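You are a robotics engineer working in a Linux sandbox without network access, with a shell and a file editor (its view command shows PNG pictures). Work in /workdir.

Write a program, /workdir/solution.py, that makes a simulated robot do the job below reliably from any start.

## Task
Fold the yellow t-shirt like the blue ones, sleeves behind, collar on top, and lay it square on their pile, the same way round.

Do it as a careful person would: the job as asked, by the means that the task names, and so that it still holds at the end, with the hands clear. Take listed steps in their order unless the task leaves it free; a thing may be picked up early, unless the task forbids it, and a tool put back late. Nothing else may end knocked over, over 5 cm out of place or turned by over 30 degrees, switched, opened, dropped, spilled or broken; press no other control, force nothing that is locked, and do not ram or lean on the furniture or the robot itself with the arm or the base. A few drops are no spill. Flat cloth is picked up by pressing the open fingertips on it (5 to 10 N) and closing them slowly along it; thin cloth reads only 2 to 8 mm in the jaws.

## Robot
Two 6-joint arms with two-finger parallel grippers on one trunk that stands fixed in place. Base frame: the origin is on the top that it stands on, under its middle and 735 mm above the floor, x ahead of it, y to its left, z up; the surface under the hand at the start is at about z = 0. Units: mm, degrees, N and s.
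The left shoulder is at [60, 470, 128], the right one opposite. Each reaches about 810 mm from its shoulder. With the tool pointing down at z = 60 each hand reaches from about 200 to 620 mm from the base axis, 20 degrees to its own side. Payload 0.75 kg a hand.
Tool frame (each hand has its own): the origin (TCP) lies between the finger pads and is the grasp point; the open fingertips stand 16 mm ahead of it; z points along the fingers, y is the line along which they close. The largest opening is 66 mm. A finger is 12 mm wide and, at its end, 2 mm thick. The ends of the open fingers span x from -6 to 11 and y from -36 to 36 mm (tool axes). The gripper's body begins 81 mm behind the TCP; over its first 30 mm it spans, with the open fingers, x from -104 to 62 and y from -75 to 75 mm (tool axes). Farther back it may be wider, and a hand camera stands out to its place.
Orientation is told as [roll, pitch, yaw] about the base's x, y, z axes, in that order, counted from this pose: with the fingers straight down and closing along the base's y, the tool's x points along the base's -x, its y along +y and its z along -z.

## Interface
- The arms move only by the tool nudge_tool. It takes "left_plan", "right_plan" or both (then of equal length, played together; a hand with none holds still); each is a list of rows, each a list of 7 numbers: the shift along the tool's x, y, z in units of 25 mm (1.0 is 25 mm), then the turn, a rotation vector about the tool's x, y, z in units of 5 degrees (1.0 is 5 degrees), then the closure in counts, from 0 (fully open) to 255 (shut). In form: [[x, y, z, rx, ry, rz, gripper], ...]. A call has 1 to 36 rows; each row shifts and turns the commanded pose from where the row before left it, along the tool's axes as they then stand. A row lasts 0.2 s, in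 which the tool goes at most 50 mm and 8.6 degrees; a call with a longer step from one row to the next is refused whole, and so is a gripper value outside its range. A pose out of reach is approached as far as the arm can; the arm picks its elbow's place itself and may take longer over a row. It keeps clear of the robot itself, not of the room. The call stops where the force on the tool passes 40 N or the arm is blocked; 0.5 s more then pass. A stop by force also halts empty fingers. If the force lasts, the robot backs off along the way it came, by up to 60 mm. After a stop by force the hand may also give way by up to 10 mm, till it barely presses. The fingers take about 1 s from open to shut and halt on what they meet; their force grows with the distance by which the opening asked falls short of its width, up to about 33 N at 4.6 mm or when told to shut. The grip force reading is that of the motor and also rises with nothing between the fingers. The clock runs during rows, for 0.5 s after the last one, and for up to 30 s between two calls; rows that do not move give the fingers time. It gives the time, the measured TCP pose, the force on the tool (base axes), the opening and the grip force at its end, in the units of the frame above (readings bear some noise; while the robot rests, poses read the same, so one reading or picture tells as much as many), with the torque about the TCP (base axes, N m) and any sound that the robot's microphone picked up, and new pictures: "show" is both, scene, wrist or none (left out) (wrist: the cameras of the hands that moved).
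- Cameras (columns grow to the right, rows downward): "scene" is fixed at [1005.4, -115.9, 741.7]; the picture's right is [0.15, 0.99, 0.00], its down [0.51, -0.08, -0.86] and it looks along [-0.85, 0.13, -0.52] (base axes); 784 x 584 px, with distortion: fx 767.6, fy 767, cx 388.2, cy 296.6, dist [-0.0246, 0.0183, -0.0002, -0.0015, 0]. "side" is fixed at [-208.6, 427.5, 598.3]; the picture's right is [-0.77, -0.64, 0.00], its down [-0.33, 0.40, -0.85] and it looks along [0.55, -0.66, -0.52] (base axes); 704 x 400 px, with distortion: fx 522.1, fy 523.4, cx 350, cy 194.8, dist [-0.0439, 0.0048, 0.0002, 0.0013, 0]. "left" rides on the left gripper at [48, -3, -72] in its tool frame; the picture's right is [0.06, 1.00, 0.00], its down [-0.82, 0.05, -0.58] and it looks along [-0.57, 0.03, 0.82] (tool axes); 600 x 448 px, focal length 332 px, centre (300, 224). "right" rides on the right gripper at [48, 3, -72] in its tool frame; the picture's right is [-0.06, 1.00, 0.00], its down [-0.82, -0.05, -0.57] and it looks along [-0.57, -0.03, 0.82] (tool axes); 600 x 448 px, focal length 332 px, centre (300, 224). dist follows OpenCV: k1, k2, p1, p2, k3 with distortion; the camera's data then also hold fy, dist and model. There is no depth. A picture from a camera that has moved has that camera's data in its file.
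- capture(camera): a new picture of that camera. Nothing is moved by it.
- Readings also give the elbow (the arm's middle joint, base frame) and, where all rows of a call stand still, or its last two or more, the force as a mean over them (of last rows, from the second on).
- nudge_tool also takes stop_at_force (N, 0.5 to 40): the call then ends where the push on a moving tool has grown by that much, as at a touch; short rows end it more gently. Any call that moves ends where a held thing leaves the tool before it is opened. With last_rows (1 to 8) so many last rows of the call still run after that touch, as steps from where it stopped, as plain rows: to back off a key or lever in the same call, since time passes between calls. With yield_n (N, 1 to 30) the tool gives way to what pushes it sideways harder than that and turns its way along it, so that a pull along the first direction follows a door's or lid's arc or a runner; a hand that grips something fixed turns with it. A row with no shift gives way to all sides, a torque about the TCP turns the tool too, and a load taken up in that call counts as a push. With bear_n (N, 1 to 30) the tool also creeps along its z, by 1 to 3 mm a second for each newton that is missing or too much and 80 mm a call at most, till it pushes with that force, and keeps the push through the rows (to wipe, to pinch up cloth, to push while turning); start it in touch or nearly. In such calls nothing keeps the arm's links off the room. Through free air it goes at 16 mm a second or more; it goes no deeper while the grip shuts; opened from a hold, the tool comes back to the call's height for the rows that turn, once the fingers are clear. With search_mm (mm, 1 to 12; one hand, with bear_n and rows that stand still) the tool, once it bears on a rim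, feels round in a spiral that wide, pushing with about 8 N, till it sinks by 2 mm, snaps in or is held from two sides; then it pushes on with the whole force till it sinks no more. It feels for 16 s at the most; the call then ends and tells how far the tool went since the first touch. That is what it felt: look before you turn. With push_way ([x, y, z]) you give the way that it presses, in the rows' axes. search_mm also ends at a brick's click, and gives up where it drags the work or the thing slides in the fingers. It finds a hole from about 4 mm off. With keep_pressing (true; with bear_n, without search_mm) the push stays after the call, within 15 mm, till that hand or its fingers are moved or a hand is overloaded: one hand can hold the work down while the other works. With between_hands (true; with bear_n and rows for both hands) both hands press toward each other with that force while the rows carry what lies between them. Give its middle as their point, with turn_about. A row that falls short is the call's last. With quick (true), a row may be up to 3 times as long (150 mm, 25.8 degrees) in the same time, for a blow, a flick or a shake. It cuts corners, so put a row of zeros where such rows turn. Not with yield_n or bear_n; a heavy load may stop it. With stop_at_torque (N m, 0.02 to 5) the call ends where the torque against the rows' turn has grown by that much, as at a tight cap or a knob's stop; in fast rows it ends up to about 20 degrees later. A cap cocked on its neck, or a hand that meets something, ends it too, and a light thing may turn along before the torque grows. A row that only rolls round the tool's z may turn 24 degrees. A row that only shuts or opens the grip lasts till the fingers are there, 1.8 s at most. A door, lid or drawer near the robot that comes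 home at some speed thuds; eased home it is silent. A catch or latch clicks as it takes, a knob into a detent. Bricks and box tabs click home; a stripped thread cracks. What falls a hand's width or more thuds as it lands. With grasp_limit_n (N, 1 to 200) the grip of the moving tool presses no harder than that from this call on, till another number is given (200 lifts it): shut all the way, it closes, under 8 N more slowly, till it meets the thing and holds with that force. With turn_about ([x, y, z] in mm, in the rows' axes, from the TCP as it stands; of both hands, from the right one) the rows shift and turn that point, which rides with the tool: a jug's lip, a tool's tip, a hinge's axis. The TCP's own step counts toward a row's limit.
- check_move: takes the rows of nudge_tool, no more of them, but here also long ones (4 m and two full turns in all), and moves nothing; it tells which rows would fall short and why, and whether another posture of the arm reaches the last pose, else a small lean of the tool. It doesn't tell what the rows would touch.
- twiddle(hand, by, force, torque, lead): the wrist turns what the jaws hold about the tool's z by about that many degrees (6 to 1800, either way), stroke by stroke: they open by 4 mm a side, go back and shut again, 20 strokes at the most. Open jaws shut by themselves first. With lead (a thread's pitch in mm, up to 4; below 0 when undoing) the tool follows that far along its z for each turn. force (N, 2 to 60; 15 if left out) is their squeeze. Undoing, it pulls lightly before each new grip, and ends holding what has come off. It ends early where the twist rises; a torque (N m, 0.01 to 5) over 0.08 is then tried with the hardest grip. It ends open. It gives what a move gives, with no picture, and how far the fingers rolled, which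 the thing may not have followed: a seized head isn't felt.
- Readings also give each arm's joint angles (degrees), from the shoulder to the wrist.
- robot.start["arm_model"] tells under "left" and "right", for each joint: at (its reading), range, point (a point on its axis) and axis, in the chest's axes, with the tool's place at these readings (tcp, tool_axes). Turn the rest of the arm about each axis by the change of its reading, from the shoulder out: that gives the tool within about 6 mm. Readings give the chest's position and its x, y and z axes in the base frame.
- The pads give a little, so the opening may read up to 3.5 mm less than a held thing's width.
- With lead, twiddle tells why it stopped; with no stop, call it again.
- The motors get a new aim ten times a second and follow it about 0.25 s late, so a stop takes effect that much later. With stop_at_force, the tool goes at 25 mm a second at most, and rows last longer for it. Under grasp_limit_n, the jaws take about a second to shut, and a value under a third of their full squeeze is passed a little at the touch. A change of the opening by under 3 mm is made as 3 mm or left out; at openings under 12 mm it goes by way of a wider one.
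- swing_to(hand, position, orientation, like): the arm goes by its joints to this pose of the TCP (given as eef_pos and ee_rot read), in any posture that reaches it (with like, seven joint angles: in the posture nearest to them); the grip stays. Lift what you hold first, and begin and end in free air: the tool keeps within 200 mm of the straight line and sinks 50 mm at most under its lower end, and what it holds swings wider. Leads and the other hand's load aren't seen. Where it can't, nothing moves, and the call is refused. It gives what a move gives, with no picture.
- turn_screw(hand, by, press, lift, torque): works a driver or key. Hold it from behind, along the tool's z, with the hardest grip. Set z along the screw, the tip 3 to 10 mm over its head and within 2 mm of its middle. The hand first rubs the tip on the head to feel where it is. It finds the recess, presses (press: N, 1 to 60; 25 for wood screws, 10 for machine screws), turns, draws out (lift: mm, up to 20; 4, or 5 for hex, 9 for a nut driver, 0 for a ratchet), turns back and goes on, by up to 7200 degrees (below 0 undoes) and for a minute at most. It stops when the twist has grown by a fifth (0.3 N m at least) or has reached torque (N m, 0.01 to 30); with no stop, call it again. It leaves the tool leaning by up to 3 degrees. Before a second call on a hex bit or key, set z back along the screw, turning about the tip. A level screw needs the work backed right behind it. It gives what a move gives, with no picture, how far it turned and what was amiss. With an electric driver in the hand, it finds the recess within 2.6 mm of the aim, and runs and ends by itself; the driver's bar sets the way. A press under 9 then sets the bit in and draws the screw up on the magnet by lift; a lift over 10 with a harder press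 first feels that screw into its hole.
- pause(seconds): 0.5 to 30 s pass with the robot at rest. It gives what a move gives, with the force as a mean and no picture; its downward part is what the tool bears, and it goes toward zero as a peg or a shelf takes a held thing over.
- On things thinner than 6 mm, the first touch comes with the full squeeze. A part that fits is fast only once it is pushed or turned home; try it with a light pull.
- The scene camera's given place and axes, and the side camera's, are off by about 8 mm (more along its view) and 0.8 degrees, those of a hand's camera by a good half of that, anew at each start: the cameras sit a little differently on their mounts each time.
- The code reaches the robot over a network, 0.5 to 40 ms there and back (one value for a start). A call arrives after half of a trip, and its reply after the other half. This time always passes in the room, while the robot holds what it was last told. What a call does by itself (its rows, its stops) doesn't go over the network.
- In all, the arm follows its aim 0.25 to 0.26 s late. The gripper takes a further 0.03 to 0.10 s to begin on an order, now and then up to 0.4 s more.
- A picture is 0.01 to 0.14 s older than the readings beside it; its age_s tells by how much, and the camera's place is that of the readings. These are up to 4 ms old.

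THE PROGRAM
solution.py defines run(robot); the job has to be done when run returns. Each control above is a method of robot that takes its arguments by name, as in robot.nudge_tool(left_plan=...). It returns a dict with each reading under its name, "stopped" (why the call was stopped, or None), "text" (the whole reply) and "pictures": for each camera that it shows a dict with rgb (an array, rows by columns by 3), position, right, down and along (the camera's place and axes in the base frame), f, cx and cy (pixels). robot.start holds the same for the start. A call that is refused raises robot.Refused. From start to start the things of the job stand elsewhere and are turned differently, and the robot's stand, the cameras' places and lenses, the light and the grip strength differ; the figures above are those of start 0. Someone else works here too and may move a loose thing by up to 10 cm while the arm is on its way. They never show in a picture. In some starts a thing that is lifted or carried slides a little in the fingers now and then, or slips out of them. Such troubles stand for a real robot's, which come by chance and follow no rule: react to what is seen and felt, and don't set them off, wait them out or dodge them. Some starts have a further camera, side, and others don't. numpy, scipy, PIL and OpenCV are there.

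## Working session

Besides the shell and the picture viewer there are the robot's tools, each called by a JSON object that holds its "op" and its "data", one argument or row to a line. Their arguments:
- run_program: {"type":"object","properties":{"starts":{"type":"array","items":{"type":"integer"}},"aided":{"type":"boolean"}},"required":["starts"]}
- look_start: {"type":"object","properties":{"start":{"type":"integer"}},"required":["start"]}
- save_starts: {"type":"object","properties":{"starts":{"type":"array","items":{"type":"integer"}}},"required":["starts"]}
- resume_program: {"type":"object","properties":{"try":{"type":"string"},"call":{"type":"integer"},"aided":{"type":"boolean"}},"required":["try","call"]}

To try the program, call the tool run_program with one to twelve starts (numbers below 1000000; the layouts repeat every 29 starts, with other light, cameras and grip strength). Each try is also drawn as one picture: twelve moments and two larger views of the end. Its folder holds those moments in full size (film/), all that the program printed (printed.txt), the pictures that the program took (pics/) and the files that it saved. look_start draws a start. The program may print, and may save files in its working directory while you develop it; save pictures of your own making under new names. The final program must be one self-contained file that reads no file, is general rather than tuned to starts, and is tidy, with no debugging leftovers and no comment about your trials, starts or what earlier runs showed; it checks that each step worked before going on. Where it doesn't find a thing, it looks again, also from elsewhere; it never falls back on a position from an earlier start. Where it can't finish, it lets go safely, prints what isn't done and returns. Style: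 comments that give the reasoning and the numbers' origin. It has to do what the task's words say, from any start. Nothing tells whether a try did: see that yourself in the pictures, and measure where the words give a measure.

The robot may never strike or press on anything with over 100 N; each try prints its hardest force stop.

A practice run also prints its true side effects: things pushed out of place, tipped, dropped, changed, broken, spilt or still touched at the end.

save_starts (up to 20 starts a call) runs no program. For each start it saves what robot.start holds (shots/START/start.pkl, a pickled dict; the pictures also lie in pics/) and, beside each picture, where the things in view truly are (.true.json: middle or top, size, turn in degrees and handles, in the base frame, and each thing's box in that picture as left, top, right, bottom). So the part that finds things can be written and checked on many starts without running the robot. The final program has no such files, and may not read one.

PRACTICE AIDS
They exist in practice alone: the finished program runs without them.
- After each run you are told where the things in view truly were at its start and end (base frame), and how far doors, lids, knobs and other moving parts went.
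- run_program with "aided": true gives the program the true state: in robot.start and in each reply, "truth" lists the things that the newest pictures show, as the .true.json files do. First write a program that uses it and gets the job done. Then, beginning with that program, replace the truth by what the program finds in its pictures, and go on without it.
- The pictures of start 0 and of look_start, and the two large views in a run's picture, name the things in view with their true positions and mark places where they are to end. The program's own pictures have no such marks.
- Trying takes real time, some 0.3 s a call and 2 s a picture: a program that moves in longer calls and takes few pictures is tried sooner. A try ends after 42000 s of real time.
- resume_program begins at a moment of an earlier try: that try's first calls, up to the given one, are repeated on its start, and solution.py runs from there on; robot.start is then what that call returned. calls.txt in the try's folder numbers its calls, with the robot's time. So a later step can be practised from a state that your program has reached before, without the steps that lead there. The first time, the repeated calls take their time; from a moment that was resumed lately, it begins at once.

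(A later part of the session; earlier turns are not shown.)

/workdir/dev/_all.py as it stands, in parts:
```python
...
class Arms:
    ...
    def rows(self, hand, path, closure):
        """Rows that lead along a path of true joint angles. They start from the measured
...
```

```bash
cd /workdir; cat src/e_spread.py; grep -n "def inspect" -A28 src/b_see.py src/c_move.py src/d_grip.py
```

```text
# --------------------------------------------------------- opening the shirt
# The shirt is opened as a person does it: hung up by two points, drawn taut and laid down
# again. Hung by its sleeves it lets the hem fall free; hung by the hem's corners it is flat.

# Sizes of this shirt when it lies flat (origin: middle of the hem).
BODY_WIDTH, BODY_LENGTH, SPAN, ARMPIT, CUFF, SHOULDERS = 310.0, 430.0, 440.0, 250.0, 312.0, 395.0
MIDDLE = np.array([330.0, 0.0])       # where both hands reach well
SLANTS = np.arange(-50, 51, 10)       # degrees from the x axis at which the shirt may be laid


def densely(corners, spacing=15.0):
    """Points along a chain of straight lines."""
    return np.vstack([np.linspace(a, b, int(np.linalg.norm(np.subtract(b, a)) / spacing) + 2)
                      for a, b in zip(corners, corners[1:])])


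def both_sides(points):
    return np.vstack([points, np.multiply(points, [-1, 1])])


# The outline leaves out the sleeves, which may lie any way.
FLAT_OUTLINE = both_sides(np.vstack([densely([(0, 0), (BODY_WIDTH / 2, 0), (BODY_WIDTH / 2, ARMPIT - 40)]),
                                     densely([(125, SHOULDERS), (50, BODY_LENGTH), (0, BODY_LENGTH - 14)], 8.0)]))


def fit_flat(mask, starts, outline=FLAT_OUTLINE):
    """The frame in which the flat shirt's outline fits the patch best, and the mean miss (rms, mm).
    starts: guesses of the shirt's middle and the bearing of its collar."""
    distance, outline = signed_distance(mask), outline - [0, BODY_LENGTH / 2]

    def misses(change, start):
        pose = start + change
        return ndimage.map_coordinates(distance, cells(Frame(pose[:2], heading(pose[2])).place(outline)).T[::-1],
                                       order=1, mode="nearest")

    fits = [(least_squares(misses, np.zeros(3), loss="soft_l1", f_scale=5.0, x_scale=[10, 10, 3], max_nfev=40,
                           args=(start,)), start) for start in np.array(starts)]
    best, start = min(fits, key=lambda fit: fit[0].cost)
    pose = start + best.x
    centre = Frame(pose[:2], heading(pose[2]))
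    return Frame(centre.place((0, -BODY_LENGTH / 2)), centre.v), np.sqrt(np.mean(best.fun ** 2))


def reach_cost(hand, xy):
    """Upright fingers reach the table from 230 to 560 mm from the shoulder; leaning, to 700.
    The arm has to pass the pole on its way."""
    base = shoulder(hand)[:2]
    distance = np.linalg.norm(xy - base, axis=-1)
    nearest = base + (xy - base) * np.clip((base - xy) @ base / distance ** 2, 0, 1)[..., None]
    return ((short_of(distance, 260) / 25) ** 2 + (short_of(560, distance) / 45) ** 2
            + (short_of(680, distance) / 5) ** 2 + (short_of(np.linalg.norm(nearest, axis=-1), 90) / 8) ** 2)


def hand_at(frame, side):
    return "left" if side * frame.u[1] > 0 else "right"


def lay_spots(table, width, depth, directions, by_hem):
    """Places to lay the hanging shirt, with their costs, best first: frames whose origin is where the hands end
    up, and whose v runs along the cloth that trails behind them."""
    origins = np.stack(np.meshgrid(np.arange(60, 660, 10), np.arange(-300, 301, 15)), -1).reshape(-1, 1, 2)
    half = BODY_WIDTH / 2
    cloth = [(u, v) for u in np.linspace(-half, half, 7) for v in np.linspace(0, depth - 40, 8)]
    cloth += both_sides([(SPAN / 2, depth - 75), (SPAN / 2 - 20, depth - 160)] if by_hem else
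                        [(width / 2, 0), (width / 2 - 30, 70)]).tolist()
    spots = []
    for direction in directions:
        frame = Frame((0, 0), heading(direction))

        def laid(*points):
            return origins + frame.place(points)

        room = sample(table.room, laid(*cloth, (0, depth))).min(1)
        cost = (short_of(room, 45) / 25) ** 2 + (short_of(room, 12) / 3) ** 2
        cost += (short_of(table.inside(laid(*cloth)).min(1), 20) / 8) ** 2
        for side in (-1, 1):
            hand, held = hand_at(frame, side), laid((side * width / 2, 0), (side * width / 2, depth + 20))
            cost += reach_cost(hand, held) @ [1, 0.3] + (short_of(np.linalg.norm(held[:, 1], axis=1), 75) / 5) ** 2
            cost += (short_of(np.minimum(sample(table.room, held[:, 0]), table.inside(held[:, 0])), 60) / 20) ** 2
            if by_hem:
                # The folds: the hem is carried up, and each side is best taken by both hands.
                # The hem's edge comes to lie some 25 mm beyond the fingertips.
                strip = laid((side * 50, -18), (side * 50, depth - 35))
                cost += (reach_cost(hand, strip) + (short_of(free_room(strip), [60, 90]) / 5) ** 2).sum(1)
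                cost += (short_of(free_room(laid((0, -25))[:, 0]), 30) / 5) ** 2
                pair = laid((side * half, -5), (side * (SPAN / 2 - 15), depth - 135))
                cost += np.min([reach_cost(a, pair[:, 0]) + reach_cost(b, pair[:, 1])
                                for a, b in itertools.permutations(HANDS)], axis=0).clip(0, 12) / 2
            else:
                cost += reach_cost(hand, laid((side * half, depth - 60))[:, 0])
        start = laid((0, depth + 40))[:, 0]
        cost += (short_of(np.linalg.norm(start, axis=1), 80) / 10) ** 2 + (short_of(start[:, 0], 60) / 10) ** 2
        cost += (np.sin(np.radians(direction)) / 0.4) ** 2
        spots.append((cost.min(), Frame(origins[cost.argmin(), 0], frame.v)))
    return sorted(spots, key=lambda spot: spot[0])


def near_bearing(degrees, near, period=360.0):
    return near + (degrees - near + period / 2) % period - period / 2


def laying_stops(frame, u, depth, drag, closing, floor=0.0, z=10.0):
    """Stops that lay hanging cloth on a floor of this height, for a hand at u in the frame. The lower end
    touches down while the hand already moves along, and it goes farther than it sinks, so that the cloth
    is drawn out straight. closing: the hand's present closing direction; z: where it lets go."""
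    closing = near_bearing(bearing(frame.v), closing, 180)
    pitch = 35 * np.sign(heading(closing) @ frame.v)
    return [stop(frame.place((u, depth + drag)), floor + depth + 25, closing),
            stop(frame.place((u, depth + drag - 50)), floor + depth - 30, closing),
            stop(frame.place((u, 45)), floor + z + 30, closing, pitch, EASY)] + \
        withdrawal(frame.place((u, 0)), floor + z, closing, pitch, -15 * frame.v)


def edge_grips(corners, middle, bite, inset=15.0):
    """Pinches across the line between two corners, inset mm from its ends. The inner fingertip comes
    down on the cloth, bite mm from its edge, and the outer one beside it. Returns them and the opening."""
    along = unit(corners[1] - corners[0])
    inward = across(along) * np.sign(across(along) @ (middle - corners[0]))
    return [(corner + inset * way * along + (bite - 10) / 2 * inward, bearing(inward))
            for corner, way in zip(corners, (1, -1))], bite + 10


def tip_grips(ends, bite):
    """Pinches on two points that stick out, such as the sleeves. Returns them and the opening."""
    along = unit(ends[1] - ends[0])
    return [(end + (bite - 13) * way * along, bearing(along) + 90) for end, way in zip(ends, (1, -1))], 40.0


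class Laying:
    """How hanging cloth is to be laid: with its trailing end toward one of the directions."""

    def __init__(self, table, directions, by_hem):
        self.table, self.directions, self.by_hem = table, np.ravel(directions), by_hem
        self.depth = BODY_LENGTH - (15 if by_hem else 60)
        self.taut = BODY_WIDTH - 10 if by_hem else SPAN - 20

    def spots(self, width):
        return [spot for _, spot in lay_spots(self.table, width, self.depth, self.directions, self.by_hem)[:6]]

    def stops(self, width):
        """The best spot at which both hands can lay it, and their stops, if there is one."""
        for spot in self.spots(width):
            # The cloth is drawn along as far as both hands can begin ahead of it.
            for drag in (45, 35, 25, 15, 5, -10, -25, -60, -100, -140, -180):
                ways = {hand: laying_stops(spot, SIDE[hand] * np.sign(spot.u[1]) * width / 2, self.depth, drag, 0.0)
                        for hand in HANDS}
                if all(postures(hand, ways[hand][0], self.table, np.zeros((0, 4)))[1].min() < 20 for hand in HANDS):
                    break
            if Plan(ways, self.table).cost < IMPOSSIBLE:
                return spot, ways
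        return None, None


class SidewaysLaying(Laying):
    """The arms cannot cross. To turn the shirt round, they lay the hem straight ahead of the robot,
    with the rest of it away from the pile, and then change corners."""

    def __init__(self, table):
        super().__init__(table, -100 * np.sign(table.pile.frame.origin[1]), True)

    def spots(self, width):
        way = heading(self.directions[0])
        return [Frame(MIDDLE - [back, 0] - 25 * way, way) for back in (15, 0, 30)]


def hanging_plan(bench, grips, laying, ordered):
    """A plan that hangs the shirt up by two pinches. ordered: the first is the left hand's."""
    apart, plans = np.linalg.norm(grips[0][0] - grips[1][0]), []
    # The laying is planned along, so that the wrists start from a posture that allows it.
    spot, lay = laying.stops(laying.taut)
    for order in [grips] if ordered else itertools.permutations(grips):
        line = order[0][0] - order[1][0]
        if spot and line[1] > -0.4 * apart and apart > 90:       # else the arms would cross or the hands touch
            ways = {}
            for hand, (xy, closing) in zip(HANDS, order):
                closing = near_bearing(closing, bearing(-across(line)), 180)
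                ways[hand] = approach(xy, closing) + [stop(xy, 70, closing)] + [
                    stop(MIDDLE + [0, SIDE[hand] * width / 2], laying.depth + 30, 0)
                    for width in (min(apart, laying.taut), laying.taut)] + lay[hand]
            plans.append(Plan(ways, bench.table))
    return min(plans, key=lambda plan: plan.cost, default=None)


def hang_and_lay(bench, plan, laying):
    """Hangs the pinched shirt up, draws it taut and lays it down. Returns the frame that it was laid in."""
    arms = bench.arms
    plan.follow(arms, PINCHED + 2)
    width = pull_taut(arms, SPAN + 30) - 4
    spot, lay = laying.stops(width)
    if not spot:
        raise Trouble("there is no room to lay the shirt")
    ways = {hand: [stop(tip, tip[2], 0)] + lay[hand] for hand, tip in tips(arms).items()}
    bench.lay_down(Plan(ways, bench.table, {hand: arms.joints(hand) for hand in HANDS}), 30.0)
    return spot


def fetch(bench, bite):
    """Takes the shirt to the middle of the table with one hand. Lifted high, it falls open."""
    pile, centre = bench.table.pile, MAP_POINTS[bench.mask].mean(0)
    if bench.on_pile():
        # Pinched just below its collar, a packet comes undone.
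        covered = MAP_POINTS[signed_distance(bench.mask & pile.mask) < -25]
        chest = pile.frame.place((0, pile.length / 2 - 70))
        xy = min(covered, key=lambda xy: np.linalg.norm(xy - chest), default=centre)
        pinches = [(xy, closing, pile.height + (24 if bench.is_packet() else 10)) for closing in (0, 45, 90, 135)]
    else:
        edges = sorted(bench.outline[::20], key=lambda xy: np.linalg.norm(xy - MIDDLE))[:4]
        pinches = [(xy + (bite - 10) * unit(centre - xy), bearing(centre - xy), 0.0) for xy in edges]
    # It is laid across the table, toward the pile, and ends far enough from that for a hand to get between.
    side = np.sign(pile.frame.origin[1])
    end = np.array([MIDDLE[0] - 30, side * min(np.min(side * MAP_POINTS[pile.mask][:, 1]) - 130, 110)])
    start, high = end - [0, side * 220], BODY_LENGTH + 40
    plans = [bench.plan([approach(xy, closing, z)
                         + [stop(xy, z + 130, closing), stop((xy + 2 * start) / 3, high, closing),
                            stop(start, high, closing), stop(start, 300, closing)]
                         + withdrawal(end, 30, closing, 0, 0)], 40.0) for xy, closing, z in pinches]
    plan = min(plans, key=lambda plan: plan.cost)
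    bench.pinch(plan, bite + 20, look=not bench.on_pile())
    bench.lay_down(plan, 40.0)


def against(pile):
    """Turning the packet over turns its collar round, so it has to start out pointing against the pile's."""
    return 0 if pile.frame.v[0] < 0 else 180


def sleeve_end(outline, side):
    """The middle of a sleeve's outermost part, on an outline given in the flat shirt's frame."""
    upper = outline[outline[:, 1] > ARMPIT - 40]
    outermost = upper[side * upper[:, 0] > np.max(side * upper[:, 0]) - 18]
    return outermost[np.argmin(np.abs(outermost[:, 1] - outermost[:, 1].mean()))]


def find_hem(mask, spot):
    """The corners of the edge that is most like the hem, which is straight and as long as the body is wide, and by
    how many mm it misses that. The edge that the hands have just drawn straight does not count; the one that
    trailed is the likeliest."""
    outline = rim(mask, 4.0)
    back, ahead = outline - np.roll(outline, 8, axis=0), np.roll(outline, -8, axis=0) - outline
    bend = near_bearing(bearing(ahead.T) - bearing(back.T), 0)
    corners = np.flatnonzero((bend == ndimage.maximum_filter1d(bend, 15, mode="wrap")) & (bend > 40))
    edges = [(None, np.inf)]
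    for first, last in itertools.permutations(corners, 2):
        ends, edge = outline[[first, last]], np.roll(outline, -first, axis=0)[:(last - first) % len(outline)][6:-5]
        behind = spot.local(ends)[:, 1]
        if len(edge) > 30 and behind.max() > 70:
            bulge = np.abs((edge - edge[0]) @ across(unit(edge[-1] - edge[0]))).max()
            miss = np.hypot((np.linalg.norm(ends[1] - ends[0]) - 0.95 * BODY_WIDTH) / 3, bulge)
            edges.append((ends, miss / (1.7 if behind.min() > 150 else 1)))
    return min(edges, key=lambda edge: edge[1])


def holds(bench, flat, spot, bite):
    """Ways to take the shirt next, the most promising first: the pinches, their opening, the laying, and
    whether the hands are set. flat: its frame if it lies nearly flat. spot: where it was laid last."""
    table, outline, middle = bench.table, bench.outline, bench.outline.mean(0)
    forward = against(table.pile)
    by_hem, by_tips = Laying(table, SLANTS + forward, True), Laying(table, SLANTS + [[0], [180]], False)

    def corners(frame, *ways):
        return [outline[np.argmax(frame.local(outline) @ way)] for way in ways]

    if flat:
        # Only with this corner of the hem in the left hand does it come down face down and the right way round.
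        left = -heading(forward)[0] * (-1 if bench.face_up() else 1)
        hem = corners(flat, (left, -1.2), (-left, -1.2))
        yield *edge_grips(hem, middle, bite), by_hem, True
        yield *edge_grips(hem[::-1], middle, bite), SidewaysLaying(table), True
        yield *tip_grips(flat.place([sleeve_end(flat.local(outline), side) for side in (-1, 1)]), bite), by_tips, False
    elif spot and abs(spot.v[1]) > 0.9:
        # It was laid sideways, and the hands change corners.
        left = -np.sign(spot.u[1])
        yield *edge_grips(corners(spot, (left, -1.5), (-left, -1.5)), middle, bite), by_hem, True
    elif spot:
        # If it hung by its sleeves, the hem has fallen free.
        hem, miss = find_hem(bench.mask, spot)
        if miss < 12:
            hem = [outline[np.linalg.norm(outline - corner, axis=1).argmin()] for corner in hem]
            yield *edge_grips(hem, middle, bite), by_hem, False
    if spot:
        # What hung lowest is a sleeve or a corner of the hem. With the farther one of the two
        # held points it makes a better pair, and in a few such steps that pair is the sleeves.
        lowest, = corners(spot, (0, 1))
        held = max(corners(spot, (-1, -1), (1, -1)), key=lambda xy: np.linalg.norm(xy - lowest))
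        yield *tip_grips([lowest, held], bite), by_tips, False
    # Of a heap, the two points that lie farthest apart mostly are the sleeves.
    apart = np.linalg.norm(outline[:, None] - outline, axis=2)
    yield *tip_grips(outline[list(np.unravel_index(apart.argmax(), apart.shape))], bite), by_tips, False


def open_out(bench):
    """Lays the shirt flat and face down, with its collar against the pile's. Returns its frame."""
    spot, repeats, misses, shifts = None, 0, 0, 0
    for _ in range(24):
        bench.look()
        middle = MAP_POINTS[bench.mask].mean(0)
        frame, miss = fit_flat(bench.mask, [[*middle, direction] for direction in range(0, 360, 30)])
        # A shirt that is twisted stays so while it hangs by its hem; after some repeats it is opened afresh.
        flat = frame if miss < 14 and repeats % 4 < 3 else None
        if miss < 14 and not bench.face_up() and frame.v @ heading(against(bench.table.pile)) > 0.5:
            # A sleeve that lies far in has taken its shoulder under the chest. Each repeat lowers the demands.
            shortest = min(side * sleeve_end(frame.local(rim(bench.mask)), side)[0] for side in (-1, 1))
            if miss < 9.5 + 1.5 * repeats and shortest > SPAN / 2 - 48 - 6 * repeats:
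                return frame
        bite = 24 + 5 * (misses % 3)
        try:
            if shifts < 3 and make_room(bench):
                shifts += 1
                continue
            choices = () if bench.on_pile() or misses > 3 else holds(bench, flat, spot, bite)
            for grips, opening, laying, ordered in choices:
                plan = hanging_plan(bench, grips, laying, ordered)
                if plan and plan.cost < AWKWARD:
                    bench.pinch(plan, opening)
                    spot, repeats = None, repeats + (miss < 14)
                    spot = hang_and_lay(bench, plan, laying)
                    break
            else:
                spot = None
                fetch(bench, bite)
            misses = 0
        except Trouble:
            bench.let_go()
            misses += 1
    raise Trouble("the shirt could not be laid flat")
src/c_move.py:90:    def inspect(self, frame):
src/c_move.py-91-        """Three pictures of the pile from the nearer arm: from above its middle and above two opposite
src/c_move.py-92-        corners. Seen from straight above, an edge shows in its true place whatever its height."""
src/c_move.py-93-        hand = min(HANDS, key=lambda h: np.linalg.norm(frame.origin - shoulder(h)[:2]))
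src/c_move.py-94-
src/c_move.py-95-        def above(u, v):
src/c_move.py-96-            """The cheapest free pose with the camera over this place, and its cost."""
src/c_move.py-97-            options = []
src/c_move.py-98-            for shift, height, top in itertools.product(((0, 0), (80, 0), (-80, 0), (0, 80), (0, -80)), (450, 390),
src/c_move.py-99-                                                        range(0, 360, 20)):
src/c_move.py-100-                # Aimed 70 mm beyond, the pile shows where the gap between the fingers is wide.
src/c_move.py-101-                q = inverse(hand, *camera_pose(hand, at(frame.place((u, v)) + shift, height),
src/c_move.py-102-                                               at(frame.origin + 70 * heading(top)), top))
src/c_move.py-103-                if slack(q) >= 5:
src/c_move.py-104-                    options.append((np.linalg.norm(shift) / 20 + (450 - height) / 60 + (abs(q[5]) + abs(q[3])) / 90,
src/c_move.py-105-                                    {hand: q, OTHER[hand]: REST_POSE}))
src/c_move.py-106-            options.sort(key=lambda option: option[0])
src/c_move.py-107-            return next((option for option in options if clearance(option[1], 130) > 20), (100.0, None))
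src/c_move.py-108-
src/c_move.py-109-        poses = min(([above(-u, -135), above(0, 0), above(u, 135)] for u in (-115, 115)),
src/c_move.py-110-                    key=lambda diagonal: sum(cost for cost, _ in diagonal))
src/c_move.py-111-        return self.tour([pose for _, pose in poses if pose], [hand])
```

```bash
cd /workdir; cat > dev/end33.py <<'E'
import glob,os,sys,cv2,numpy as np
run=sys.argv[1]; rows=[]
for s in sys.argv[2:]:
    d=f'runs/{run}_start{s}'
    fs=sorted(glob.glob(d+'/pics/*.png'),key=lambda f:int(os.path.basename(f).split('_')[0]))
    print(s,[os.path.basename(f) for f in fs[-5:]])
    ims=[cv2.resize(cv2.imread(f),(480,358),interpolation=cv2.INTER_AREA) for f in fs[-3:]]
    cv2.putText(ims[0],s,(5,25),0,.9,(0,0,255),2)
    rows.append(np.hstack(ims))
cv2.imwrite('view/a.jpg',np.vstack(rows),[1,88])
E
python3 dev/end33.py 033 292 294 296 297
```

```text
292 ['332_left.png', '334_left.png', '336_left.png', '339_left.png', '341_left.png']
294 ['659_left.png', '661_left.png', '663_left.png', '665_left.png', '667_left.png']
296 ['875_left.png', '877_left.png', '879_left.png', '881_left.png', '883_left.png']
297 ['1086_right.png', '1088_right.png', '1090_right.png', '1092_right.png', '1094_right.png']
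```

View /workdir/view/a.jpg

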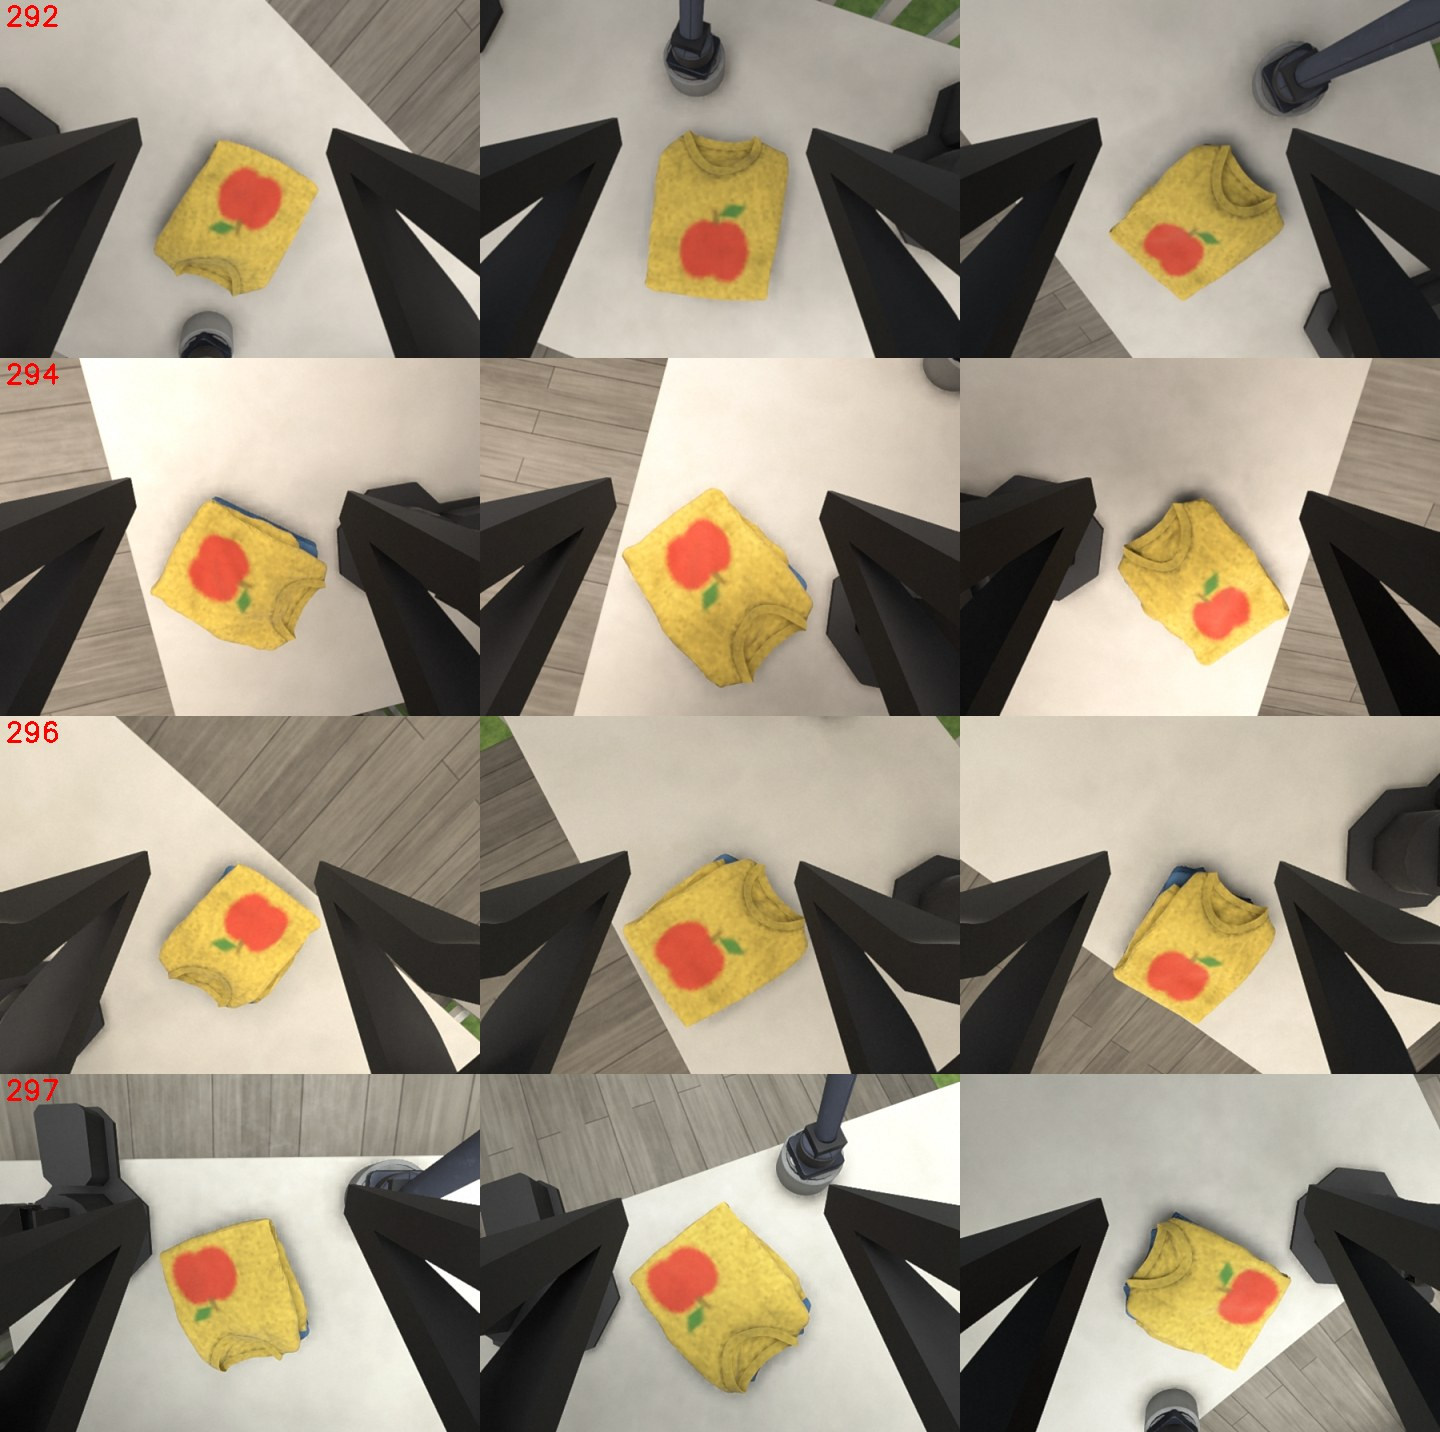

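```bash
cd /workdir; python3 dev/end33.py 033 298 300 303 304; cp view/a.jpg view/b.jpg; python3 dev/end33.py 033 305 306 307 299
```

```text
298 ['322_left.png', '324_left.png', '326_left.png', '329_left.png', '331_left.png']
300 ['1146_right.png', '1148_right.png', '1150_right.png', '1152_right.png', '1154_right.png']
303 ['305_right.png', '308_right.png', '310_right.png', '312_right.png', '314_right.png']
304 ['973_right.png', '975_right.png', '977_right.png', '979_right.png', '981_right.png']
305 ['361_left.png', '363_left.png', '365_left.png', '367_left.png', '369_left.png']
306 ['354_right.png', '356_right.png', '367_right.png', '369_right.png', '371_right.png']
307 ['2196_right.png', '2198_right.png', '2201_right.png', '2203_right.png', '2205_right.png']
299 ['1250_right.png', '1252_right.png', '1260_right.png', '1262_right.png', '1264_right.png']
```

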